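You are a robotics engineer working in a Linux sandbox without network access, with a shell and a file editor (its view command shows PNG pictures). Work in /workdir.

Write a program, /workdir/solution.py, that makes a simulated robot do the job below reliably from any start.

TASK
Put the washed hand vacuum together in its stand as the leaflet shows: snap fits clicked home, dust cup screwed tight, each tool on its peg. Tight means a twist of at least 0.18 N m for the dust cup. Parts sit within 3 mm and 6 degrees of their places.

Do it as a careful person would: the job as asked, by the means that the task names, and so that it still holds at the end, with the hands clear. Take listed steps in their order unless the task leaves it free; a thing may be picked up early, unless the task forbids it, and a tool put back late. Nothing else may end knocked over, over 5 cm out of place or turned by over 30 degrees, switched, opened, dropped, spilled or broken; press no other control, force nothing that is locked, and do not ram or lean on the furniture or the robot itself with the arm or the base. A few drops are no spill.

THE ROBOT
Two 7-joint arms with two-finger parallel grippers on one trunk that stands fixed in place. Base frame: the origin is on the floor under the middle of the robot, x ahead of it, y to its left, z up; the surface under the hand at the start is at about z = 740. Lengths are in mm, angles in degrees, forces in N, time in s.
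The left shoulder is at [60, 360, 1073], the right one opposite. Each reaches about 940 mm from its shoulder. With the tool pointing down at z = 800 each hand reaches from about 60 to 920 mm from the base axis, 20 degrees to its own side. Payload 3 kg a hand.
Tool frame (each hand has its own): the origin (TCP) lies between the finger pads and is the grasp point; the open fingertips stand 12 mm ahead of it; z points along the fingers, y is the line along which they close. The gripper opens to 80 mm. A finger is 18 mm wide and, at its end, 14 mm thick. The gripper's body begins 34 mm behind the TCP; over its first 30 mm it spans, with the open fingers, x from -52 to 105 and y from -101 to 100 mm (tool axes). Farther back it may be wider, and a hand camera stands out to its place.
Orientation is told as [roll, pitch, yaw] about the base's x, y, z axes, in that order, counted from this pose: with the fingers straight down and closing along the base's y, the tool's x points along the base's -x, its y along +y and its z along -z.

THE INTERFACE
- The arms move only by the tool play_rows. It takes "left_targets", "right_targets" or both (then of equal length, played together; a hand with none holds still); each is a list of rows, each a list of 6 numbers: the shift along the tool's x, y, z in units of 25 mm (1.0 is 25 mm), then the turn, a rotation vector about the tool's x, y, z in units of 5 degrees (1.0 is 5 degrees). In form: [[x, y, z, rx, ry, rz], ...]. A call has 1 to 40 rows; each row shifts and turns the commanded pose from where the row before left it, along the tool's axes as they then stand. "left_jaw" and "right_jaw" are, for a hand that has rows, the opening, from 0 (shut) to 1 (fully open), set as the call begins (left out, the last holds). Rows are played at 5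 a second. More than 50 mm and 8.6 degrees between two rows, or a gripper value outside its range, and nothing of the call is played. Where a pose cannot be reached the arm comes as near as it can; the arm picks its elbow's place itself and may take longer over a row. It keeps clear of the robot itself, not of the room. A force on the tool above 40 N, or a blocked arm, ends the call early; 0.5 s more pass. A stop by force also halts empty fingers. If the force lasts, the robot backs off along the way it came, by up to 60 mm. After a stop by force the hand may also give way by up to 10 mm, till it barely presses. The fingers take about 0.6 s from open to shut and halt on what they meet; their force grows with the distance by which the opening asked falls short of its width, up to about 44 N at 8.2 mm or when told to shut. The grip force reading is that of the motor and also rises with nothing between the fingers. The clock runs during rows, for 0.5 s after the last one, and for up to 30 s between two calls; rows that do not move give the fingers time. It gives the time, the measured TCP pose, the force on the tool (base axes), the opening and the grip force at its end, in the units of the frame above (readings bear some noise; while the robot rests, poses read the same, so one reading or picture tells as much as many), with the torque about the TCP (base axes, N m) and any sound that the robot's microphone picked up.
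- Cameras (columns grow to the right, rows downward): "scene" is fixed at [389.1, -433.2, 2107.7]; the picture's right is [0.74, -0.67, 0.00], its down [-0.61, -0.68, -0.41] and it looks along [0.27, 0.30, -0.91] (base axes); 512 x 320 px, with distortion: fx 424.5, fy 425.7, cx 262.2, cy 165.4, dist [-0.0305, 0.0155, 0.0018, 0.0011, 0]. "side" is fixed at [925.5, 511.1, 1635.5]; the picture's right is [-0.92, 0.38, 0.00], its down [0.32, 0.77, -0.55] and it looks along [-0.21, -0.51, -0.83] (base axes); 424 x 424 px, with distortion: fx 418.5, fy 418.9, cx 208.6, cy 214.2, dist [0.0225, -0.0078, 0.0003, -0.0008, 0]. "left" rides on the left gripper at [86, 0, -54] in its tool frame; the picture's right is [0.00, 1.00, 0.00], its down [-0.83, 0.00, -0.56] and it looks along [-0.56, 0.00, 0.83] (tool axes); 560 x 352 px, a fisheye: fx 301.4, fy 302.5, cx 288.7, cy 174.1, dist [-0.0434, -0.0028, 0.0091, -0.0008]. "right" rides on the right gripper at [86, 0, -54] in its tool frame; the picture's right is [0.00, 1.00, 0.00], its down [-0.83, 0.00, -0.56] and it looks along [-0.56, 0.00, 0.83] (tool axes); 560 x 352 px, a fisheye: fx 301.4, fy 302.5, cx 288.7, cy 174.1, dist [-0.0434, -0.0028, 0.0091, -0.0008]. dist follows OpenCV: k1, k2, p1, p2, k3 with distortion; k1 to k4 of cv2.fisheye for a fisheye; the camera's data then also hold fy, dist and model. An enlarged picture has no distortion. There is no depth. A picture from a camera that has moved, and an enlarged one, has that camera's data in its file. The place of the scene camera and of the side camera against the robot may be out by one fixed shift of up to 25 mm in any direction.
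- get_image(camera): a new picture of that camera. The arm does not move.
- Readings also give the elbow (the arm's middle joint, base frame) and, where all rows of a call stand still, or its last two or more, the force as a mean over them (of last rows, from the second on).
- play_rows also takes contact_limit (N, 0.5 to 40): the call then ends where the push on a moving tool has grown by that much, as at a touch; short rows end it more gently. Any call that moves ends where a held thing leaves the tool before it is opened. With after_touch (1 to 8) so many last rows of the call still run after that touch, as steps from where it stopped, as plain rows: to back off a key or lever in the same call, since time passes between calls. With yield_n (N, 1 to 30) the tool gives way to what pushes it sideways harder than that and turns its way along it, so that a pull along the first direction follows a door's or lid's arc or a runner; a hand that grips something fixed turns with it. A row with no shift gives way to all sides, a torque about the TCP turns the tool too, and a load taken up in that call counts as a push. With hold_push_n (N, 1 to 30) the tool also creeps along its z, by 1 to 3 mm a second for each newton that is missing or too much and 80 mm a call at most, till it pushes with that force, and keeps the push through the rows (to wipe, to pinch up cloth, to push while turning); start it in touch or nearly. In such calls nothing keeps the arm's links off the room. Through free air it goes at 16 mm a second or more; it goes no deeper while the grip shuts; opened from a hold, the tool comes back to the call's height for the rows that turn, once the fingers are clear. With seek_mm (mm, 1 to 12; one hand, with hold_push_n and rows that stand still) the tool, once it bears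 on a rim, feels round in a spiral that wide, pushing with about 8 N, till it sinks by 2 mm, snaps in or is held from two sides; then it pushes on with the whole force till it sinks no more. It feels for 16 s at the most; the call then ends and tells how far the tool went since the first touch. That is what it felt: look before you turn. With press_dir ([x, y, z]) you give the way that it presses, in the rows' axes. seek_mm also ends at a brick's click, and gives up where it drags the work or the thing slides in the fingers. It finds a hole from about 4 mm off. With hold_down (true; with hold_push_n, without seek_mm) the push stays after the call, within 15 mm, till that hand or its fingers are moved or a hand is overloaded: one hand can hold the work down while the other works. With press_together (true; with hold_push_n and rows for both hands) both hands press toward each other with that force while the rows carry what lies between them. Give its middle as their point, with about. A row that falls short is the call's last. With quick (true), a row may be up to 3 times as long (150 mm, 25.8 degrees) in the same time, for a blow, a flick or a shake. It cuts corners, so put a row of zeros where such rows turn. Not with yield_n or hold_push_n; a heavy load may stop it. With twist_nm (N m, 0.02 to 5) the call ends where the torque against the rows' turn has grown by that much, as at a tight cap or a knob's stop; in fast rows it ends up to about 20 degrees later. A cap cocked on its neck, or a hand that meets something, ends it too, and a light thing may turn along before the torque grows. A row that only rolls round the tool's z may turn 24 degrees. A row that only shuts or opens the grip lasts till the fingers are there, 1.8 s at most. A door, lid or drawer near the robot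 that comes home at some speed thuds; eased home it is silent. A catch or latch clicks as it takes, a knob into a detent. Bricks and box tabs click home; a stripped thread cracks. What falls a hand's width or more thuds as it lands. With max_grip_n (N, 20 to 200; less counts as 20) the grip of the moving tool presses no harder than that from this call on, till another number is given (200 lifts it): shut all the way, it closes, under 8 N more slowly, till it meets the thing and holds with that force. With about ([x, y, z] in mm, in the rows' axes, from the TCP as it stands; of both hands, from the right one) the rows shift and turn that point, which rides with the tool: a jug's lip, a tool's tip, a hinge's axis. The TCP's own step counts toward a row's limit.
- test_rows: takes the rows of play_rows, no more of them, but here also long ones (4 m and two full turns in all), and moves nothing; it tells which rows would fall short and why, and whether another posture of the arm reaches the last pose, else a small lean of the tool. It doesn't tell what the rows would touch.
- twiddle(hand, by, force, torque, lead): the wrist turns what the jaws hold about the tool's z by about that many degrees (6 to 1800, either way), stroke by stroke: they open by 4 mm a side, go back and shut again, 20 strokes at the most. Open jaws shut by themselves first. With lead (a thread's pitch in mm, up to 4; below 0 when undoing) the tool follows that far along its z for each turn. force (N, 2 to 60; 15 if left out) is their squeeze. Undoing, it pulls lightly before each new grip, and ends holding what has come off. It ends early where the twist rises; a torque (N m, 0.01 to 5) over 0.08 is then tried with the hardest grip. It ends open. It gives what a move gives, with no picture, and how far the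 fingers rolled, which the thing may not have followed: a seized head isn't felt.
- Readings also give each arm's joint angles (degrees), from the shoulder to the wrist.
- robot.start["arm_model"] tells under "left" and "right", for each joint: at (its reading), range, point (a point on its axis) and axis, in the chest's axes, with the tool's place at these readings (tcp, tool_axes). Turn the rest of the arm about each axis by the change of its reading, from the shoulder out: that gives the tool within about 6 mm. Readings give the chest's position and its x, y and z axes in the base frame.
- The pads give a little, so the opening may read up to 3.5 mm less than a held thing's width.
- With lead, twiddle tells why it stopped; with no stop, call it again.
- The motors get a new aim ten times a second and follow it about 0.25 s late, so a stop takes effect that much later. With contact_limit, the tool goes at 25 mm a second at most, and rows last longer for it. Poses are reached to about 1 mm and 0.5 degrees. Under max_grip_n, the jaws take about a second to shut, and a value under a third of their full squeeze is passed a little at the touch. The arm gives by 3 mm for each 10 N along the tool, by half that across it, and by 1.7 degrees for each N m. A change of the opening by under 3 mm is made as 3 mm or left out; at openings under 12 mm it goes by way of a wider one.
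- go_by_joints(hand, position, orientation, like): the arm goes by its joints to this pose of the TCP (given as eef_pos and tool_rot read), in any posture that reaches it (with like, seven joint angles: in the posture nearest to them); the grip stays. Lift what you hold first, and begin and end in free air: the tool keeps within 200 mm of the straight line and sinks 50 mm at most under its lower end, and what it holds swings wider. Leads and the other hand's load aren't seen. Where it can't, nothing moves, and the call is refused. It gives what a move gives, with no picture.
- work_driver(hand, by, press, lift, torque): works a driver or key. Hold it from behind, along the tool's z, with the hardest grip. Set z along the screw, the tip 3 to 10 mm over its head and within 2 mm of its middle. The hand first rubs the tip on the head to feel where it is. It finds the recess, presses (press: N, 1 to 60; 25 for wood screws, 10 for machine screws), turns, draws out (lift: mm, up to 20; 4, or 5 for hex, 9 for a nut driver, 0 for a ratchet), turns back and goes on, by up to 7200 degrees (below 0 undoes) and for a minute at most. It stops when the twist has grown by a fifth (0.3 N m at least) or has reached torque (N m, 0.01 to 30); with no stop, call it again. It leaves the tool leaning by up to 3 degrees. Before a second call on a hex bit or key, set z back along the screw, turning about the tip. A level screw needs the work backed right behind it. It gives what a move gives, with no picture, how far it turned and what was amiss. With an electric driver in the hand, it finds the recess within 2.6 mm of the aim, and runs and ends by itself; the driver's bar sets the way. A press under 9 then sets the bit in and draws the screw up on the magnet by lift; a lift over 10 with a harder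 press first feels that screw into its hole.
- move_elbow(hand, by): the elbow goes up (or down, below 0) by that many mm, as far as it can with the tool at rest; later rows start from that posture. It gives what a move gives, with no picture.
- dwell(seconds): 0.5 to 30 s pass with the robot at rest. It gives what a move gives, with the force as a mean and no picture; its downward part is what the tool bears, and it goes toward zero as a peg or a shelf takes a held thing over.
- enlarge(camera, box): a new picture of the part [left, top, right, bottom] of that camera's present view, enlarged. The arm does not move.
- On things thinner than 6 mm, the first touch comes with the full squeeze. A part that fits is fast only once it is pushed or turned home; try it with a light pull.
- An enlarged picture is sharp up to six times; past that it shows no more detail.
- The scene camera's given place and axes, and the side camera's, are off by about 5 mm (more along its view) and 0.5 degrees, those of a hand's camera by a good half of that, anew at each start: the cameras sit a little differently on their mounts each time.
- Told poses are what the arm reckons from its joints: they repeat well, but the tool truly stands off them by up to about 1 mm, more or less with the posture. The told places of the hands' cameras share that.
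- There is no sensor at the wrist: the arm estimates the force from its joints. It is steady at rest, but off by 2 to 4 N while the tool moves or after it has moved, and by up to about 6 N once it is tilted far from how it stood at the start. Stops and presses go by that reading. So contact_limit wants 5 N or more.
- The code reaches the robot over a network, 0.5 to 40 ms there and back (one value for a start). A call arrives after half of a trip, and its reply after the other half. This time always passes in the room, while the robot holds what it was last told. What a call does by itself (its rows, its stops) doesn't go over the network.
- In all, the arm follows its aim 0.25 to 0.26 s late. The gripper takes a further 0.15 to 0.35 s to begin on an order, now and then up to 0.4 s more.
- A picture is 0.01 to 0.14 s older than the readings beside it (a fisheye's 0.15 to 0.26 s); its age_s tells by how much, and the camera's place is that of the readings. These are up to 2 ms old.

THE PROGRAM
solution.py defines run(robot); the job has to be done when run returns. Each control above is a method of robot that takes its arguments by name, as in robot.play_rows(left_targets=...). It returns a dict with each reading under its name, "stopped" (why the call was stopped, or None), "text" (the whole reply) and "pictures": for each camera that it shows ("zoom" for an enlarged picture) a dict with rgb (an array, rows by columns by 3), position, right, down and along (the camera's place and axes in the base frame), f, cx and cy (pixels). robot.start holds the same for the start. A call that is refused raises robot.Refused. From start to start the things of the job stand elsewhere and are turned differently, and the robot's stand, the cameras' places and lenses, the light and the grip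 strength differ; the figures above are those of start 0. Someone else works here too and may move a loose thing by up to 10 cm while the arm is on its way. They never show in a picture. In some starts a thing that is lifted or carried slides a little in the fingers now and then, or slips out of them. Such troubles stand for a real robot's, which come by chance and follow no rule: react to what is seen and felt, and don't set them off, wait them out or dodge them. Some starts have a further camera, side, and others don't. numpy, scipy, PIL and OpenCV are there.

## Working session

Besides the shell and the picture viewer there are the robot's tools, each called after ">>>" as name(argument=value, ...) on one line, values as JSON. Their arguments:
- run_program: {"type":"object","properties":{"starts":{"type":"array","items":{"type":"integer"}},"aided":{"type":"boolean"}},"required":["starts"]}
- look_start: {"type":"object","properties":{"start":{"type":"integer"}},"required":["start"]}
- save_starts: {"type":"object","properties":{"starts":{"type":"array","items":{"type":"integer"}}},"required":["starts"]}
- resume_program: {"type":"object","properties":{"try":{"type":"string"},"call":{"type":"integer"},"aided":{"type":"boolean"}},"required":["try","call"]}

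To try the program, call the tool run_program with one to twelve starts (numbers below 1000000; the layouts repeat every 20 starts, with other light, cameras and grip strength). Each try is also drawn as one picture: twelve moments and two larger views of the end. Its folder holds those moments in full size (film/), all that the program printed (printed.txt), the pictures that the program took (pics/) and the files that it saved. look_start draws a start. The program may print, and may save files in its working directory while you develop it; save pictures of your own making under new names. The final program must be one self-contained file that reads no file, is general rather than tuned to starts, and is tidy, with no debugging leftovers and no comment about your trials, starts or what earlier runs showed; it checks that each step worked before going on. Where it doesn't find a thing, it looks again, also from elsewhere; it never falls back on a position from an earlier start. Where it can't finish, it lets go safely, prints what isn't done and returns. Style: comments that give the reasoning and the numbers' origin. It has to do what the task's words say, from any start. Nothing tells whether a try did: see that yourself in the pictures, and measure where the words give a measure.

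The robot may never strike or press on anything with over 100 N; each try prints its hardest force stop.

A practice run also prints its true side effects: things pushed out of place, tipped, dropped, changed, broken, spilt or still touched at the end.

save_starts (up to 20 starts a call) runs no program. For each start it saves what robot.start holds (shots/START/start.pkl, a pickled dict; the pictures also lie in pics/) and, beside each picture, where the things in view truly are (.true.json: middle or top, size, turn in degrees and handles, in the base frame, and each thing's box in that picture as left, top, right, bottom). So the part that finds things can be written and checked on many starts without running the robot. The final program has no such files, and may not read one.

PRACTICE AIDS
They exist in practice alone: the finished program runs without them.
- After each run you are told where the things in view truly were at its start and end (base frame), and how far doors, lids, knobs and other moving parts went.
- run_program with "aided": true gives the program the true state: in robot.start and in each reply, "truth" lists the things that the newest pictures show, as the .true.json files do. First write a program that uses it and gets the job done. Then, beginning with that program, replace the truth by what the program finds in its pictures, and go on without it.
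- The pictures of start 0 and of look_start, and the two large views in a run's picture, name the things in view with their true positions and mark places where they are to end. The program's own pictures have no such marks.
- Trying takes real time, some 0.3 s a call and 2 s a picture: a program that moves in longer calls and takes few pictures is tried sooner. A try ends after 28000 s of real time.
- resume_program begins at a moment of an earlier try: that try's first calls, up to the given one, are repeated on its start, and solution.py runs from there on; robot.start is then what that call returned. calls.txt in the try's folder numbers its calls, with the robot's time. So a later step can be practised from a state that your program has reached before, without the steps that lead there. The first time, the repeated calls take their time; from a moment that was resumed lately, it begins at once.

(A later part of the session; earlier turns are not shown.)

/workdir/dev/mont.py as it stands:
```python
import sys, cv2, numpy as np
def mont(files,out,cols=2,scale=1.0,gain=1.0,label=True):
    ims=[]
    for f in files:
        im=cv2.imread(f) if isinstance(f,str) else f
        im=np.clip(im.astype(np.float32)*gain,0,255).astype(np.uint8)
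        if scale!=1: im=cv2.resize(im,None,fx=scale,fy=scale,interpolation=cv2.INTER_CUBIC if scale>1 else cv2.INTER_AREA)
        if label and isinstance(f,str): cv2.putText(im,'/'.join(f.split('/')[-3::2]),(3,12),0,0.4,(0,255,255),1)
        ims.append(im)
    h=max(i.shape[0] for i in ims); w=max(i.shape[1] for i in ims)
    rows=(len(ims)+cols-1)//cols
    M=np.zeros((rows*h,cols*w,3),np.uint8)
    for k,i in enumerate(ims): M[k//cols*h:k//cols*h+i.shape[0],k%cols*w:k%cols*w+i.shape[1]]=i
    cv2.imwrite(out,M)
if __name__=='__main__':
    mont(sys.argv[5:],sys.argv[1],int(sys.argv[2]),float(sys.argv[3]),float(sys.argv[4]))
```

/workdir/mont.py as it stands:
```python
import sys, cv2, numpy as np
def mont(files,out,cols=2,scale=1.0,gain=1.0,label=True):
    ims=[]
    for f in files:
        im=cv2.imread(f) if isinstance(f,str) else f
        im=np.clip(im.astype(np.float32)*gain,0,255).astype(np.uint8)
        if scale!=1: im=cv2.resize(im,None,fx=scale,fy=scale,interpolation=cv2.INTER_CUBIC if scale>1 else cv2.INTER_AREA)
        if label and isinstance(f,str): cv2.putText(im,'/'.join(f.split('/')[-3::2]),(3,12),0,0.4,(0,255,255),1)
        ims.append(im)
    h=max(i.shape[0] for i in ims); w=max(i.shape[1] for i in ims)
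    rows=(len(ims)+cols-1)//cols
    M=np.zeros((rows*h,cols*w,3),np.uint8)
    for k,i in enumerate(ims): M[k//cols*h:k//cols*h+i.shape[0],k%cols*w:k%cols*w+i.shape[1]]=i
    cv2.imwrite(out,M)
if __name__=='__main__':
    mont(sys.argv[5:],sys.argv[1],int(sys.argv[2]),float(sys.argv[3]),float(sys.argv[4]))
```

```bash
cd /workdir; ls; ls src dev; cat src/10_geometry.py src/20_solids.py
```

```text
dev
last.sh
m2.py
mont.py
pics
runs
shots
solution.py
src
start0
v
dev:
base0.py
meas.py
meas2.py
meas3.py
meas4.py
meas5.py
mont.py
outlines.py
t_kin.py
tmpdefs.py

src:
10_geometry.py
20_solids.py
30_views.py
40_kinematics.py
import itertools
import math

import cv2
import numpy as np
from scipy.ndimage import maximum_filter
from scipy.spatial.transform import Rotation

# ======================================================================================
# Poses: 4 x 4 matrices, lengths in mm, angles in degrees
# ======================================================================================

X, Y, Z = np.eye(3)


def unit(v):
    return v / np.maximum(np.linalg.norm(v, axis=-1, keepdims=True), 1e-9)


def pose(axes=np.eye(3), at=(0, 0, 0)):
    T = np.eye(4)
    T[:3, :3], T[:3, 3] = axes, at
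    return T


def shift(*v):
    return pose(at=v[0] if len(v) == 1 else v)


def turn(axis, degrees):
    return pose(Rotation.from_rotvec(np.asarray(axis) * math.radians(degrees)).as_matrix())


def inverse(T):
    return pose(T[:3, :3].T, -T[:3, :3].T @ T[:3, 3])


def apply(T, points):
    return points @ T[:3, :3].T + T[:3, 3]


def about(T, centre):
    """The motion T, its turn taken round `centre`."""
    return shift(centre) @ T @ shift(-np.asarray(centre))


def nudge(step):
    """A small motion from six numbers: a shift in mm, then a rotation vector in radians."""
    return pose(Rotation.from_rotvec(step[3:]).as_matrix(), step[:3])


def rotvec(axes):
    return Rotation.from_matrix(axes).as_rotvec()


def angle(a, b):
    return math.degrees(math.acos(np.clip(unit(a) @ unit(b), -1, 1)))


def swing(a, b):
    """The shortest turn that takes direction a to direction b."""
    return turn(unit(np.cross(a, b)), angle(a, b))


def heading(v):
    return math.degrees(math.atan2(v[1], v[0]))


def apart(A, B):
    """Distance and angle between two poses."""
    return (np.linalg.norm(A[:3, 3] - B[:3, 3]),
            math.degrees(np.linalg.norm(rotvec(A[:3, :3].T @ B[:3, :3]))))


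def between(A, B, share):
    return pose(A[:3, :3] @ Rotation.from_rotvec(share * rotvec(A[:3, :3].T @ B[:3, :3])).as_matrix(),
                A[:3, 3] + share * (B[:3, 3] - A[:3, 3]))


# ======================================================================================
# Shapes
# ======================================================================================

class Solid:
    """A turned body round the z axis.

    The outline is a closed list of (radius, height, paint), running up the outside and down the
    inside; the paint is that of the band that begins there. Two more numbers in a row pull that
    section apart along x and y into a rounded rectangle (flat nozzles, plates).
    """
    CELL, PAD = 0.25, 8.0       # grid and border of the distance map of the section

    def __init__(self, outline, at=(0, 0, 0), spacing=1.5):
        self.at = np.array(at, float)
        self.rows = np.array([(r, z, *(more or (0, 0))) for r, z, _, *more in outline], float)
        self.paints = [row[2] for row in outline]
        self._map_section()
        self._sample_surface(spacing)

    def _map_section(self):
        r, z = self.rows[:, 0], self.rows[:, 1]
        self.floor = z.min() - self.PAD
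        size = np.array([z.max() + self.PAD - self.floor, r.max() + 2 * self.PAD]) / self.CELL
        mask = np.zeros(size.astype(int) + 1, np.uint8)
        # The section is drawn across the axis, so that the axis doesn't count as a surface.
        corners = np.c_[np.where(r > 0, r + self.PAD, 0), z - self.floor] / self.CELL
        cv2.fillPoly(mask, [np.round(corners).astype(np.int32)], 1)
        outside, inside = (cv2.distanceTransform(m, cv2.DIST_L2, 5) for m in (1 - mask, mask))
        self.section = (outside - np.maximum(inside - 1, 0)) * self.CELL
        outer = self.rows[r > 0]
        self.stretch = outer[np.argsort(outer[:, 1], kind="stable")][:, 1:] if outer[:, 2:].any() else None

    def distance(self, points):
        """Distance of points from the surface, below zero inside."""
        x, y, z = np.moveaxis(points - self.at, -1, 0)
        if self.stretch is not None:
            heights, along_x, along_y = self.stretch.T
            x = np.maximum(np.abs(x) - np.interp(z, heights, along_x), 0)
            y = np.maximum(np.abs(y) - np.interp(z, heights, along_y), 0)
        row, col = (z - self.floor) / self.CELL, (np.hypot(x, y) + self.PAD) / self.CELL
        i, j = np.clip(row, 0, self.section.shape[0] - 1), np.minimum(col, self.section.shape[1] - 1)
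        near = self.section[(i + 0.5).astype(int), (j + 0.5).astype(int)]
        beyond = np.hypot(row - i, col - j) * self.CELL
        return np.where(beyond > 0, np.maximum(np.hypot(near, beyond), near + 0.8 * beyond), near)

    def _sample_surface(self, spacing):
        """Points on the edges of a fine mesh, each with the normals of the two faces that meet there."""
        quarter = np.linspace(0, 90, 13)
        phi = np.radians(np.concatenate([quarter + 90 * k for k in range(4)]))
        corner = np.repeat([[1, 1], [-1, 1], [-1, -1], [1, -1]], len(quarter), axis=0)
        ray = np.c_[np.cos(phi), np.sin(phi)]
        mesh = np.array([np.c_[r * ray + corner * (max(ex, 1e-3), max(ey, 1e-3)), np.full(len(phi), z)]
                         for r, z, ex, ey in self.rows]) + self.at
        round_ = np.roll(mesh, -1, 1) - mesh
        up = np.roll(mesh, -1, 0) - mesh
        normal = unit(np.cross(unit(round_) + unit(np.roll(round_, -1, 0)), up + np.roll(up, -1, 1)))
        edges, faces = [], []
        for i, (r, *_) in enumerate(self.rows):
            if r > 0:
                length = np.r_[0, np.cumsum(np.linalg.norm(round_[i], axis=1))]
                s = np.arange(spacing / 2, length[-1], spacing)
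                k = np.searchsorted(length, s) - 1
                tangent = unit(round_[i, k])
                sharp = (np.sum(normal[i, k] * normal[i - 1, k], 1) < math.cos(math.radians(28))) \
                    | (self.paints[i] != self.paints[i - 1])
                edges.append((mesh[i, k] + tangent * (s - length[k])[:, None], tangent,
                              normal[i, k], normal[i - 1, k], sharp, np.full(len(k), i)))
            if r > 0 or self.rows[(i + 1) % len(self.rows), 0] > 0:
                count = math.ceil(np.linalg.norm(up[i], axis=1).max() / spacing)
                for share in (np.arange(count) + 0.5) / count:
                    points = mesh[i] + share * up[i]
                    edges.append((points, unit(up[i]), normal[i], np.roll(normal[i], 1, 0),
                                  np.zeros(len(phi), bool), np.full(len(phi), i + share)))
                    for part in np.arange(0.5, 8) / 8:
                        faces.append((points + part * (round_[i] + share * (np.roll(up[i], -1, 0) - up[i])),
                                      normal[i], np.full(len(phi), PAINT_NAMES.index(self.paints[i])),
                                      np.linalg.norm(round_[i] * (1 - share) + round_[(i + 1) % len(mesh)] * share, axis=1)
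                                      * np.linalg.norm(up[i], axis=1) / count))
        self.edges = [np.concatenate(column) for column in zip(*edges)]
        self.faces = [np.concatenate(column) for column in zip(*faces)]


class Shape:
    """One or more solids that make up a thing."""

    def __init__(self, *solids):
        self.solids = solids
        self.edge_at, self.tangent, self.normal_a, self.normal_b, self.sharp, self.row = (
            np.concatenate(column) for column in zip(*(s.edges for s in solids)))
        at, normal, paint, area = (np.concatenate(column) for column in zip(*(s.faces for s in solids)))
        # 1200 points spread by area serve for colours and for clearances.
        pick = np.searchsorted(np.cumsum(area) / area.sum(), np.random.default_rng(0).random(1200))
        self.skin, self.skin_normal, self.skin_paint = at[pick], normal[pick], paint[pick]
        low, high = self.edge_at.min(0), self.edge_at.max(0)
        self.middle, self.height = (low + high) / 2, high[2]
        self.bound = np.linalg.norm(self.edge_at - self.middle, axis=1).max()
        self.radius = np.hypot(*self.edge_at[:, :2].T).max()
        self.round = len(solids) == 1 and solids[0].stretch is None
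        self.templates = {}

    def distance(self, points):
        return np.min([s.distance(points) for s in self.solids], axis=0)

    def blocks(self, points, eye):
        """Which of the points the shape hides from the eye (all in its own frame)."""
        ray = unit(eye - points)
        along = np.sum((self.middle - points) * ray, 1)
        half = np.sqrt(np.maximum(self.bound ** 2 - np.sum((self.middle - points) ** 2, 1) + along ** 2, 0))
        go, stop = np.maximum(along - half, 0.8), np.minimum(along + half, np.linalg.norm(eye - points, axis=1))
        hidden = np.zeros(len(points), bool)
        live = np.flatnonzero(go < stop)
        while len(live):
            gap = self.distance(points[live] + go[live, None] * ray[live])
            hidden[live[gap < -0.2]] = True
            go[live] += np.maximum(0.8 * gap, 1.0)
            live = live[(gap >= -0.2) & (go[live] < stop[live])]
        return hidden

    def edges_seen_from(self, eye):
        """Indices of the edge points that show: outlines, creases and changes of paint."""
        sight = eye - self.edge_at
        a, b = np.sum(sight * self.normal_a, 1) > 0, np.sum(sight * self.normal_b, 1) > 0
        index = np.flatnonzero((a != b) | (self.sharp & a))
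        return index[~self.blocks(self.edge_at[index], eye)]

    def skin_seen_from(self, eye):
        facing = np.sum(unit(eye - self.skin) * self.skin_normal, 1)
        index = np.flatnonzero(facing > 0.35)
        return index[~self.blocks(self.skin[index], eye)]
```

```bash
cd /workdir; cat src/30_views.py src/40_kinematics.py; cat dev/outlines.py dev/tmpdefs.py
```

```text
# ======================================================================================
# Pictures, and fitting shapes to their edges
# ======================================================================================

class Thing:
    def __init__(self, name, T):
        self.name, self.shape, self.T = name, SHAPES[name], T

    @property
    def centre(self):
        return apply(self.T, self.shape.middle)

    @property
    def axis(self):
        return self.T[:3, 2]

    @property
    def skin(self):
        return apply(self.T, self.shape.skin)

    @property
    def foot(self):
        return apply(self.T, self.shape.edge_at)[:, 2].min()

    def distance(self, points):
        return self.shape.distance(apply(inverse(self.T), points))


class Mount:
    """How far a hand camera truly sits off its told place (found by the calibration)."""

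    def __init__(self):
        self.T = np.eye(4)


class View:
    """A picture from a hand camera, with the pose and the opening of that hand."""

    def __init__(self, picture, mount, tool, opening):
        self.picture, self.mount, self.tool, self.opening = picture, mount, tool, opening
        u, _, v = np.linalg.svd(np.c_[picture["right"], picture["down"], picture["along"]])
        self.told = pose(u @ v, picture["position"])
        self.rgb = np.asarray(picture["rgb"])
        self.kept = {}

    @property
    def T(self):
        return self.told @ self.mount.T

    @property
    def eye(self):
        return self.T[:3, 3]

    def pixels(self, points):
        p = self.picture
        x, y, z = np.moveaxis(apply(inverse(self.T).astype(points.dtype), points), -1, 0)
        if p.get("model") == "fisheye":
            r = np.hypot(x, y) + 1e-6
            theta = np.minimum(np.arctan2(r, z), 1.4)
            k, t2 = [float(v) for v in p["dist"]], theta * theta
            s = theta * (1 + t2 * (k[0] + t2 * (k[1] + t2 * (k[2] + t2 * k[3])))) / r
        else:
            s = 1 / np.maximum(z, 1e-3)
        return np.stack([p["f"] * x * s + p["cx"], p.get("fy", p["f"]) * y * s + p["cy"]], -1)

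    def within(self, uv, border=3):
        rows, cols = self.rgb.shape[:2]
        u, v = uv[..., 0], uv[..., 1]
        return (u > border) & (u < cols - 1 - border) & (v > border) & (v < rows - 1 - border)

    def behind_hand(self, points):
        """Which points the hand's own fingers and body hide, with 1.5 mm to spare."""
        back = inverse(self.tool)
        eye = apply(back, self.eye)
        ray = apply(back, points) - eye
        ray[np.abs(ray) < 1e-6] = 1e-6
        hidden = np.zeros(len(points), bool)
        for low, high in np.concatenate([finger_boxes(self.opening), BODY_BOXES[:1]]):
            a, b = (low - 1.5 - eye) / ray, (high + 1.5 - eye) / ray
            enter, leave = np.minimum(a, b).max(1), np.maximum(a, b).min(1)
            hidden |= (enter < leave) & (enter < 1) & (leave > 0)
        return hidden

    def shows(self, points, others=()):
        seen = self.within(self.pixels(points)) & ~self.behind_hand(points)
        for other in others:
            back = inverse(other.T)
            seen[seen] = ~other.shape.blocks(apply(back, points[seen]), apply(back, self.eye))
        return seen

    def tones(self, blur):
        """The picture on a scale that lifts the dark tones, so that black parts keep their edges."""
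        if blur not in self.kept:
            self.kept[blur] = cv2.GaussianBlur(100 * np.log(self.rgb.astype(np.float32) + 40), (0, 0), blur)
        return self.kept[blur]

    def edges_near(self, points, tangents, reach):
        """Looks across each model edge, `reach` mm to either side.

        Gives the direction in space in which it looked, and for 31 places along it the offset in mm
        and the strength (0 to 1) of the picture edge there.
        """
        uv = self.pixels(points)
        slopes = np.stack([self.pixels(points + 0.1 * e) - uv for e in np.eye(3)], 1) / 0.1
        along = unit(np.einsum("nk,nkj->nj", tangents, slopes))
        across = along[:, ::-1] * (1, -1)
        direction = np.einsum("nkj,nj->nk", slopes, across)
        scale = np.maximum(np.linalg.norm(direction, axis=1), 1e-3)         # pixels per mm
        step = max(0.5, reach * np.median(scale) / 15)
        blur = 1.0 if step < 1.4 else 2.0 if step < 2.8 else 4.0
        places = np.arange(-17, 18) * step
        profile = 0
        for aside in (-2.0, 0.0, 2.0):
            at = (uv[:, None] + places[:, None] * across[:, None] + aside * along[:, None]).astype(np.float32)
            profile = profile + cv2.remap(self.tones(blur), at[..., 0], at[..., 1], cv2.INTER_LINEAR,
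                                          borderMode=cv2.BORDER_REPLICATE) / 3
        contrast = np.sqrt(np.mean((profile[:, 2:] - profile[:, :-2]) ** 2, 2)) / (2 * step) * 2.5 * math.hypot(blur, 1)
        left, middle, right = contrast[:, :-2], contrast[:, 1:-1], contrast[:, 2:]
        peak = (middle > left) & (middle >= right)
        fine = 0.5 * (left - right) / np.minimum(left + right - 2 * middle, -1e-6)
        offset = (places[2:-2] + np.clip(fine, -0.5, 0.5) * step) / scale[:, None]
        # A step of 8 on this scale is 8 % in brightness: plain to see, and well above the grain.
        return unit(direction), offset, np.where(peak, middle ** 2 / (middle ** 2 + 8.0 ** 2), 0)


def visible_edges(thing, view, others=()):
    index = thing.shape.edges_seen_from(apply(inverse(thing.T), view.eye))
    others = [o for o in others if o is not thing]
    return index[view.shows(apply(thing.T, thing.shape.edge_at[index]), others)]


def fit(things, views, slack, others=(), reaches=(3.0, 1.5, 0.8), mount=None):
    """Moves the things till their edges lie on those of the pictures.

    slack gives for each thing how far its pose may be out (mm along x, y, z, then degrees about
    them). With `mount`, that camera's place on its hand is fitted too. Returns for each thing the
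    share of its visible edge points that found an edge within about 0.5 mm.
    """
    spread = np.concatenate([np.asarray(s, float) * (1, 1, 1, *[math.radians(1)] * 3) for s in slack]
                            + [MOUNT_SLACK if mount else np.zeros(6)])
    moved = np.zeros(len(spread))
    found = [0.0] * len(things)
    for reach in reaches:
        blocks = []
        for (k, thing), view in itertools.product(enumerate(things), views):
            index = visible_edges(thing, view, [*things, *others])
            if len(index) < 10:
                continue
            points = apply(thing.T, thing.shape.edge_at[index])
            direction, offset, strength = view.edges_near(points, thing.shape.tangent[index] @ thing.T[:3, :3].T, reach)
            slope = np.zeros((len(index), len(spread)))
            slope[:, 6 * k:6 * k + 6] = np.c_[direction, np.cross(points - thing.centre, direction)]
            if view.mount is mount:
                axes = view.T[:3, :3]
                slope[:, -6:] = -np.c_[direction @ axes, np.cross(points - view.eye, direction) @ axes]
            blocks.append((slope * spread, offset, strength, np.full(len(index), k)))
        if not blocks:
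            break
        slope, offset, strength, owner = (np.concatenate(column) for column in zip(*blocks))
        step = np.zeros(len(spread))        # in units of the slack, so that the prior is the identity
        for width in reach * np.array([0.6, 0.5, 0.4, 0.33, 0.27, 0.27]):
            miss = offset - (slope @ step)[:, None]
            vote = strength * np.exp(-0.5 * (miss / width) ** 2)
            share = vote / (vote.sum(1, keepdims=True) + 0.1)
            # Neighbouring points err together, so each counts as a measurement good to 1 mm only.
            weight = share.sum(1)
            step = np.linalg.solve(slope.T @ (slope * weight[:, None]) + np.eye(len(step)),
                                   slope.T @ np.sum(share * offset, 1) - moved)
        moved += step
        miss = offset - (slope @ step)[:, None]
        hit = np.max(strength * np.exp(-0.5 * (miss / 0.4) ** 2), 1)
        for k, thing in enumerate(things):
            thing.T = about(nudge((step * spread)[6 * k:6 * k + 6]), thing.centre) @ thing.T
            found[k] = hit[owner == k].mean() if np.any(owner == k) else 0.0
        if mount:
            mount.T = mount.T @ nudge((step * spread)[-6:])
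    return found


# ======================================================================================
# Arm kinematics
# ======================================================================================

class Chain:
    """One arm's joints, from the model in robot.start. Works on many postures at once."""

    def __init__(self, model, chest):
        self.zero = np.array(model["at"], float)
        self.low, self.high = np.array(model["range"], float).T
        self.point = apply(chest, np.array(model["point"], float))
        self.axis = unit(np.array(model["axis"], float) @ chest[:3, :3].T)
        self.tool = chest @ pose(Rotation.from_matrix(np.transpose(model["tool_axes"])).as_matrix(), model["tcp"])
        self.cross = np.array([np.cross(np.eye(3), a) for a in self.axis])

    def forward(self, joints):
        """Tool poses (n, 4, 4), and each joint's point and axis (n, 7, 3)."""
        q = np.radians(joints - self.zero)[..., None, None]
        turns = np.eye(3) + np.sin(q) * self.cross + (1 - np.cos(q)) * (self.cross @ self.cross)
        R, t = np.broadcast_to(np.eye(3), (len(joints), 3, 3)), np.zeros((len(joints), 3))
        points, axes = [], []
        for j in range(7):
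            points.append(R @ self.point[j] + t)
            axes.append(R @ self.axis[j])
            R = R @ turns[:, j]
            t = points[-1] - R @ self.point[j]
        T = np.tile(np.eye(4), (len(joints), 1, 1))
        T[:, :3, :3], T[:, :3, 3] = R @ self.tool[:3, :3], R @ self.tool[:3, 3] + t
        return T, np.stack(points, 1), np.stack(axes, 1)

    def solve(self, goals, seeds, rounds=40, margin=4.0):
        """Damped least squares from the seeds, `margin` degrees inside the joints' ranges.

        Gives the postures, and which of them reach their goals.
        """
        q = np.array(np.broadcast_to(seeds, (len(goals), 7)), float)
        low, high = self.low + margin, self.high - margin
        live = np.arange(len(q))
        for _ in range(rounds):
            T, points, axes = self.forward(q[live])
            # 200 mm count as much as one radian: the hand's length from the wrist.
            error = np.c_[(goals[live, :3, 3] - T[:, :3, 3]) / 200,
                          rotvec(goals[live, :3, :3] @ T[:, :3, :3].transpose(0, 2, 1))]
            size = np.linalg.norm(error, axis=1)
            go = size > 0.002
            live, error, size = live[go], error[go], size[go]
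            if not len(live):
                break
            J = np.concatenate([np.cross(axes[go], T[go, None, :3, 3] - points[go]) / 200, axes[go]], 2)
            for _ in range(2):      # a joint that the step would take out of its range drops out
                damping = (0.001 + 0.05 * size ** 2)[:, None, None] * np.eye(6)
                step = np.degrees(J @ np.linalg.solve(J.transpose(0, 2, 1) @ J + damping, error[..., None]))[..., 0]
                J = J * ~(((q[live] <= low) & (step < 0)) | ((q[live] >= high) & (step > 0)))[..., None]
            step *= np.minimum(1, 25 / np.maximum(np.abs(step).max(1, keepdims=True), 1e-9))
            q[live] = np.clip(q[live] + step, low, high)
        reached = np.ones(len(q), bool)
        reached[live] = False
        return q, reached


PAINT_NAMES=['black','gold','white','grey','orange','blue','steel','mesh','paper','glass','teal','hole','wood','card','slate']
O=dict(
battery=[(0,0,'black'),(23,0,'black'),(24.5,1.5,'black'),(24.5,58,'black'),(19,58,'black'),(19,66,'black'),(17.5,68,'black'),(12,68,'gold'),(8,68,'black'),(0,68,'black')],
motor=[(0,12,'hole'),(19.5,12,'hole'),(19.5,3,'hole'),(21.5,0,'white'),(24.5,0,'white'),(24.5,23.5,'black'),(24.5,24.5,'white'),(24.5,26.5,'black'),(24.5,27.5,'white'),(24.5,29.5,'black'),(24.5,30.5,'white'),(24.5,32.5,'black'),(24.5,33.5,'white'),(24.5,54,'white'),(20.3,54,'grey'),(20.3,68.5,'grey'),(19.5,70,'grey'),(6,70,'grey'),(6,79,'grey'),(4.5,82,'grey'),(0,82,'grey')],
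ring=[(20.7,0,'orange'),(24.5,0,'orange'),(24.5,5,'orange'),(20.7,5,'orange')],
filter=[(0,14,'hole'),(6.3,14,'hole'),(6.3,2,'hole'),(8,0,'grey'),(12.5,0,'grey'),(12.5,4,'paper'),(12.5,36,'grey'),(12.5,38.5,'grey'),(11,40,'grey'),(0,40,'grey')],
foam=[(13,0,'blue'),(16.5,0,'blue'),(16.5,36,'blue'),(13,36,'blue')],
strainer=[(0,42,'hole'),(17.5,42,'hole'),(17.5,0,'steel'),(19.6,0,'steel'),(19.6,4,'mesh'),(19.6,38,'steel'),(19.6,42.5,'steel'),(18.3,45,'steel'),(0,45,'steel')],
cup=[(21.5,0,'slate'),(24.5,0,'slate'),(24.5,7,'glass'),(24.5,62,'glass'),(14,62,'grey'),(14,70,'grey'),(12.5,72,'grey'),(8,72,'hole'),(8,60,'glass'),(21.5,60,'glass')],
cone=[(16,0,'white'),(24.5,0,'white'),(24.5,10,'white'),(11,29,'white'),(9,29,'white'),(9,38,'white'),(6.5,38,'hole'),(6.5,11,'hole'),(14.5,11,'hole')],
tube=[(10,0,'white'),(12.5,0,'white'),(12.5,24,'white'),(11.5,85,'white'),(9,85,'white'),(9,100,'white'),(6.5,100,'hole'),(6.5,22,'hole'),(9.5,22,'hole')],
crevice=[(0,22,'hole'),(9.5,22,'hole'),(10,0,'black'),(12.5,0,'black'),(12.5,24,'black'),(5,40,'black',6,1),(3,85,'black',7,1),(0,85,'black')],
brush=[(0,22,'hole'),(9.5,22,'hole'),(10,0,'teal'),(12.5,0,'teal'),(12.5,24,'teal'),(15,32,'teal'),(14,32,'black'),(16.5,52,'black'),(0,52,'black')],
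mattress=[(0,22,'hole'),(9.5,22,'hole'),(10,0,'grey'),(12.5,0,'grey'),(12.5,24,'grey'),(4,52,'grey',2,23.5),(4,58,'grey',2,23.5),(0,58,'grey')],
plate=[(0,0,'grey'),(20,0,'grey',120,40),(20,18,'grey',120,40),(18,20,'grey',120,40),(0,20,'grey')],
socket=[(25,20,'grey'),(31.5,20,'grey'),(30,46,'grey'),(27.5,46,'hole')],
peg=[(0,20,'grey'),(9,20,'grey'),(9,37,'grey'),(7,41,'grey'),(0,41,'grey')],
)
import sys,pickle; sys.path.insert(0,'dev')
exec(open('src/10_geometry.py').read()); exec(open('src/20_solids.py').read()); exec(open('src/30_views.py').read()); exec(open('dev/outlines.py').read())
MOUNT_SLACK=np.array([3,3,3,.008,.008,.008])
BODY_BOXES=np.array([[[-22,-101,-108],[22,101,-34]]],float)
def finger_boxes(w):
    one=np.array([[[-9,0,-6.5],[9,14,12]],[[-10.5,6,-22],[10.5,22,-6]],[[-11.5,9,-34],[11.5,26,-22]]],float)+[0,w/2,0]
    o=one*[1,-1,1]; return np.concatenate([one,np.stack([o.min(1),o.max(1)],1)])
def mk(O):
    S={k:Shape(Solid(v)) for k,v in O.items() if k not in('plate','socket','peg')}
    S['stand']=Shape(Solid(O['plate'],spacing=3),Solid(O['socket'],(-95,0,0)),*[Solid(O['peg'],(x,0,0)) for x in(-25,20,65,110)])
    return S
SHAPES=mk(O)
NAMES={'battery pack':'battery','motor unit':'motor','sealing ring':'ring','pleated filter':'filter','foam sleeve':'foam','mesh strainer':'strainer','dust cup':'cup','nose cone':'cone','extension tube':'tube','crevice nozzle':'crevice','dusting brush':'brush','mattress nozzle':'mattress','vacuum stand':'stand'}
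def draw(view,things,others=(),gain=1.0,col=(0,255,0),im=None):
    if im is None: im=(255*(view.rgb[...,::-1]/255.)**.8).astype(np.uint8).copy()
    for t in things:
        i=visible_edges(t,view,[*things,*others])
        for u,v in view.pixels(apply(t.T,t.shape.edge_at[i])): cv2.circle(im,(int(round(u*16)),int(round(v*16))),12,col,-1,cv2.LINE_AA,4)
    return im
```

```bash
cd /workdir; cat dev/base0.py; cat dev/meas4.py; ls runs; cat runs/007_start9/calls.txt | cut -c1-200 | tail -30
```

```text
import numpy as np, cv2, math, os, sys, time
from scipy.spatial.transform import Rotation as Rot
R0=np.diag([-1.,1.,-1.])
def rot(r=0,p=0,y=0): return Rot.from_euler('xyz',[r,p,y],degrees=True).as_matrix()@R0
def rpy(R): return Rot.from_matrix(R@R0).as_euler('xyz',degrees=True)
class Bot:
    def __init__(s,robot):
        s.r=robot; s.last=robot.start; s.cmd={}
        s.truth={}
        s.note(robot.start)
        for h in('left','right'): s.cmd[h]=s.pose(h)
    def note(s,r):
        if 'left_eef_pos' in r: s.last=r
        for t in r.get('truth',[]) or []: s.truth[t['name']]=t
        return r
    def pose(s,h): return np.array(s.last[h+'_eef_pos'],float),rot(*s.last[h+'_tool_rot'])
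    def rows(s,h,p,R,step=40,dstep=7.5,frm=None):
        p0,Ra=frm or s.cmd[h]
        p=np.array(p,float)
        rv=Rot.from_matrix(Ra.T@R).as_rotvec()
        n=max(1,math.ceil(np.linalg.norm(p-p0)/step),math.ceil(np.degrees(np.linalg.norm(rv))/dstep))
        out=[]; Rc=Ra
        for i in range(n):
            out.append([*(Rc.T@(p-p0)/n/25),*(np.degrees(rv)/n/5)])
            Rc=Rc@Rot.from_rotvec(rv/n).as_matrix()
        return [[float(x) for x in r] for r in out]
    def move(s,h,p,R=None,jaw=None,step=40,still=0,**kw):
        if R is None: R=s.cmd[h][1]
        rows=s.rows(h,p,R,step)+[[0.]*6]*still
        for i in range(0,len(rows),40):
            a={h+'_targets':rows[i:i+40],**kw}
            if jaw is not None: a[h+'_jaw']=jaw
            r=s.note(s.r.play_rows(**a))
            if r['stopped']: break
        s.cmd[h]=(np.array(p,float),R)
        if r['stopped']: s.cmd[h]=s.pose(h)
        return r
    def show(s,h,tag=''):
        l=s.last
        print(tag,l['clock'],l[h+'_eef_pos'],l[h+'_tool_rot'],'F',l[h+'_wrist_force'],'T',l[h+'_torque'],'w',l[h+'_gripper_width'],l[h+'_grip_force'],'q',l[h+'_joint angles'],l['stopped'])
def project(pic,P):
    P=np.asarray(P,float); d=P-np.asarray(pic['position'])
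    x,y,z=d@pic['right'],d@pic['down'],d@pic['along']
    if pic.get('model')=='fisheye':
        r=np.hypot(x,y)+1e-9; t=np.arctan2(r,z); k=pic['dist']; t2=t*t
        s=t*(1+t2*(k[0]+t2*(k[1]+t2*(k[2]+t2*k[3]))))/r
        return np.stack([pic['f']*x*s+pic['cx'],pic['fy']*y*s+pic['cy']],-1)
    x,y=x/z,y/z
    if 'dist' in pic:
        k1,k2,p1,p2,k3=pic['dist']; r2=x*x+y*y; s=1+r2*(k1+r2*(k2+r2*k3))
        x,y=x*s+2*p1*x*y+p2*(r2+2*x*x),y*s+p1*(r2+2*y*y)+2*p2*x*y
    return np.stack([pic['f']*x+pic['cx'],pic.get('fy',pic['f'])*y+pic['cy']],-1)
def zoom(robot,cam,pic,P,rad):
    c=project(pic,P); r=rad*pic['f']/np.linalg.norm(np.array(P)-pic['position'])
    H,W=pic['rgb'].shape[:2]
    box=[int(max(0,c[0]-r)),int(max(0,c[1]-r)),int(min(W,c[0]+r)),int(min(H,c[1]+r))]
    return robot.enlarge(camera=cam,box=box)['pictures']['zoom']
def brief(r,h,tag=''):
    extra=[l for l in r['text'].split('\n') if not l.startswith(('left','right','chest','clock'))]
    print(tag,r.get('clock'),r.get(h+'_eef_pos'),r.get(h+'_tool_rot'),'F',r.get(h+'_wrist_force'),'T',r.get(h+'_torque'),'w',r.get(h+'_gripper_width'),r.get(h+'_grip_force'),extra)
class Exp(Bot):
    def fine(s,h,p,R=None,**kw):
        s.move(h,p,R,still=4,**kw); R=s.cmd[h][1]
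        s.cmd[h]=s.pose(h)
        if np.linalg.norm(s.cmd[h][0]-p)>.3: s.move(h,p,R,still=3)
    def jaw(s,h,w,**kw):
        return s.note(s.r.play_rows(**{h+'_targets':[[0.]*6]*4,h+'_jaw':w/80},**kw))
    def where(s,h,*names):
        s.note(s.r.get_image(camera=h)); 
        for n in names: t=s.truth[n]; print('   truth',n,t['centre'],t['yaw'],t['tilt'],t['foot_top_z'])
    def pick(s,h,n,dz,yaw=0,off=(0,0),w=None,grip=200,hi=960):
        t=s.truth[n]; c=np.array(t['centre']); p=np.array([c[0]+off[0],c[1]+off[1],t['foot_top_z'][0]+dz])
        s.move(h,[*s.cmd[h][0][:2],max(hi,s.cmd[h][0][2])]); s.move(h,[*p[:2],hi],rot(0,0,yaw),jaw=(w or t['size'][0]+16)/80); s.fine(h,p+[0,0,50]); brief(s.move(h,p,step=15,still=2),h,'at '+n)
        brief(s.jaw(h,0,max_grip_n=grip),h,'shut'); brief(s.move(h,[*p[:2],hi],step=25,still=2),h,'lifted'); s.where(h,n)
exec(open('dev/tmpdefs.py').read())
from mont import mont
import time
def loadrun(d):
    T,out=pickle.load(open(d+'/views.pkl','rb')); M={'left':Mount(),'right':Mount()}
    V=[(n,h,View(p,M[h],pose(pr[1],pr[0]),w)) for n,h,p,pr,w in out]
    th={}
    for n,t in T.items():
        if n not in NAMES: continue
        k=NAMES[n]; S=SHAPES[k]
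        if t['tilt']<45: th[k]=Thing(k,shift(t['centre'][0],t['centre'][1],t['foot_top_z'][0])@turn(Z,t['yaw']))
    for h in M:
        vs=[v for n,hh,v in V if hh==h and n=='stand']
        f=fit([th['stand']],vs,[(3,3,3,.01,.01,1)],reaches=(6,4,3,1.5,.8),mount=M[h])
        print(h,f,M[h].T[:3,3].round(2),np.degrees(rotvec(M[h].T[:3,:3])).round(2),th['stand'].T[:3,3].round(2),heading(th['stand'].T[:3,0]),'mount in tool',(inverse(vs[0].tool)@vs[0].T)[:3,3].round(2))
    for n,t in T.items():
        k=NAMES.get(n)
        if k in(None,'stand'): continue
        vs=[v for nn,hh,v in V if nn==n]
        if k not in th:
            best=[]
            for a in range(0,360,20):
                x=Thing(k,shift(*t['centre'])@turn(Z,a)@turn(Y,90)@shift(-SHAPES[k].middle)); best.append((fit([x],vs[:2],[(2,2,1,1,1,15)],th.values(),reaches=(5,3,1.5))[0],a,x))
            th[k]=max(best)[2]
        f=fit([th[k]],vs,[(2,2,2,.1,.1,5)],th.values(),reaches=(4,3,1.5,.8))
        print('  ',k,np.round(f,2),(th[k].centre-t['centre']).round(1),round(th[k].foot,1),'axis',round(heading(th[k].axis)) if t['tilt']>45 else round(heading(th[k].T[:3,0])),t['yaw'])
    return T,V,th
if __name__=='__main__':
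    sys.path.insert(0,'.')
    t0=time.time()
    T,V,th=loadrun('runs/008_start9'); T,V,th=loadrun('runs/008_start17'); print(time.time()-t0)
    ims=[draw([v for n,h,v in V if NAMES.get(n,n)==k][j],[th[k]],th.values()) for k,j in[('stand',0),('stand',3),('motor',0),('filter',0),('crevice',0),('crevice',1),('mattress',0),('mattress',2),('cup',1)]]
    mont(ims,'v/a.png',3,1,1)
002_start0
003_start0
004_start0
004_start5
005_start9
006_start9
007_start9
008_start17
008_start9
40 58.6 s play_rows
41 59.9 s play_rows
42 61.3 s play_rows
43 61.3 s get_image
44 62.3 s dwell
45 65.8 s play_rows
46 65.8 s get_image
47 69.4 s play_rows
48 69.4 s get_image
49 72.9 s play_rows
50 72.9 s get_image
51 75.3 s play_rows
52 77.2 s play_rows
53 77.2 s get_image
54 78.8 s play_rows
55 80.9 s play_rows
56 82.2 s play_rows
57 84.1 s play_rows
58 85.5 s play_rows
59 87.6 s play_rows
60 87.6 s get_image
61 87.6 s enlarge
62 89.4 s play_rows
63 89.4 s get_image
64 91.0 s play_rows
65 91.1 s get_image
66 92.2 s play_rows
67 92.2 s get_image
68 93.3 s play_rows
69 93.3 s get_image
```

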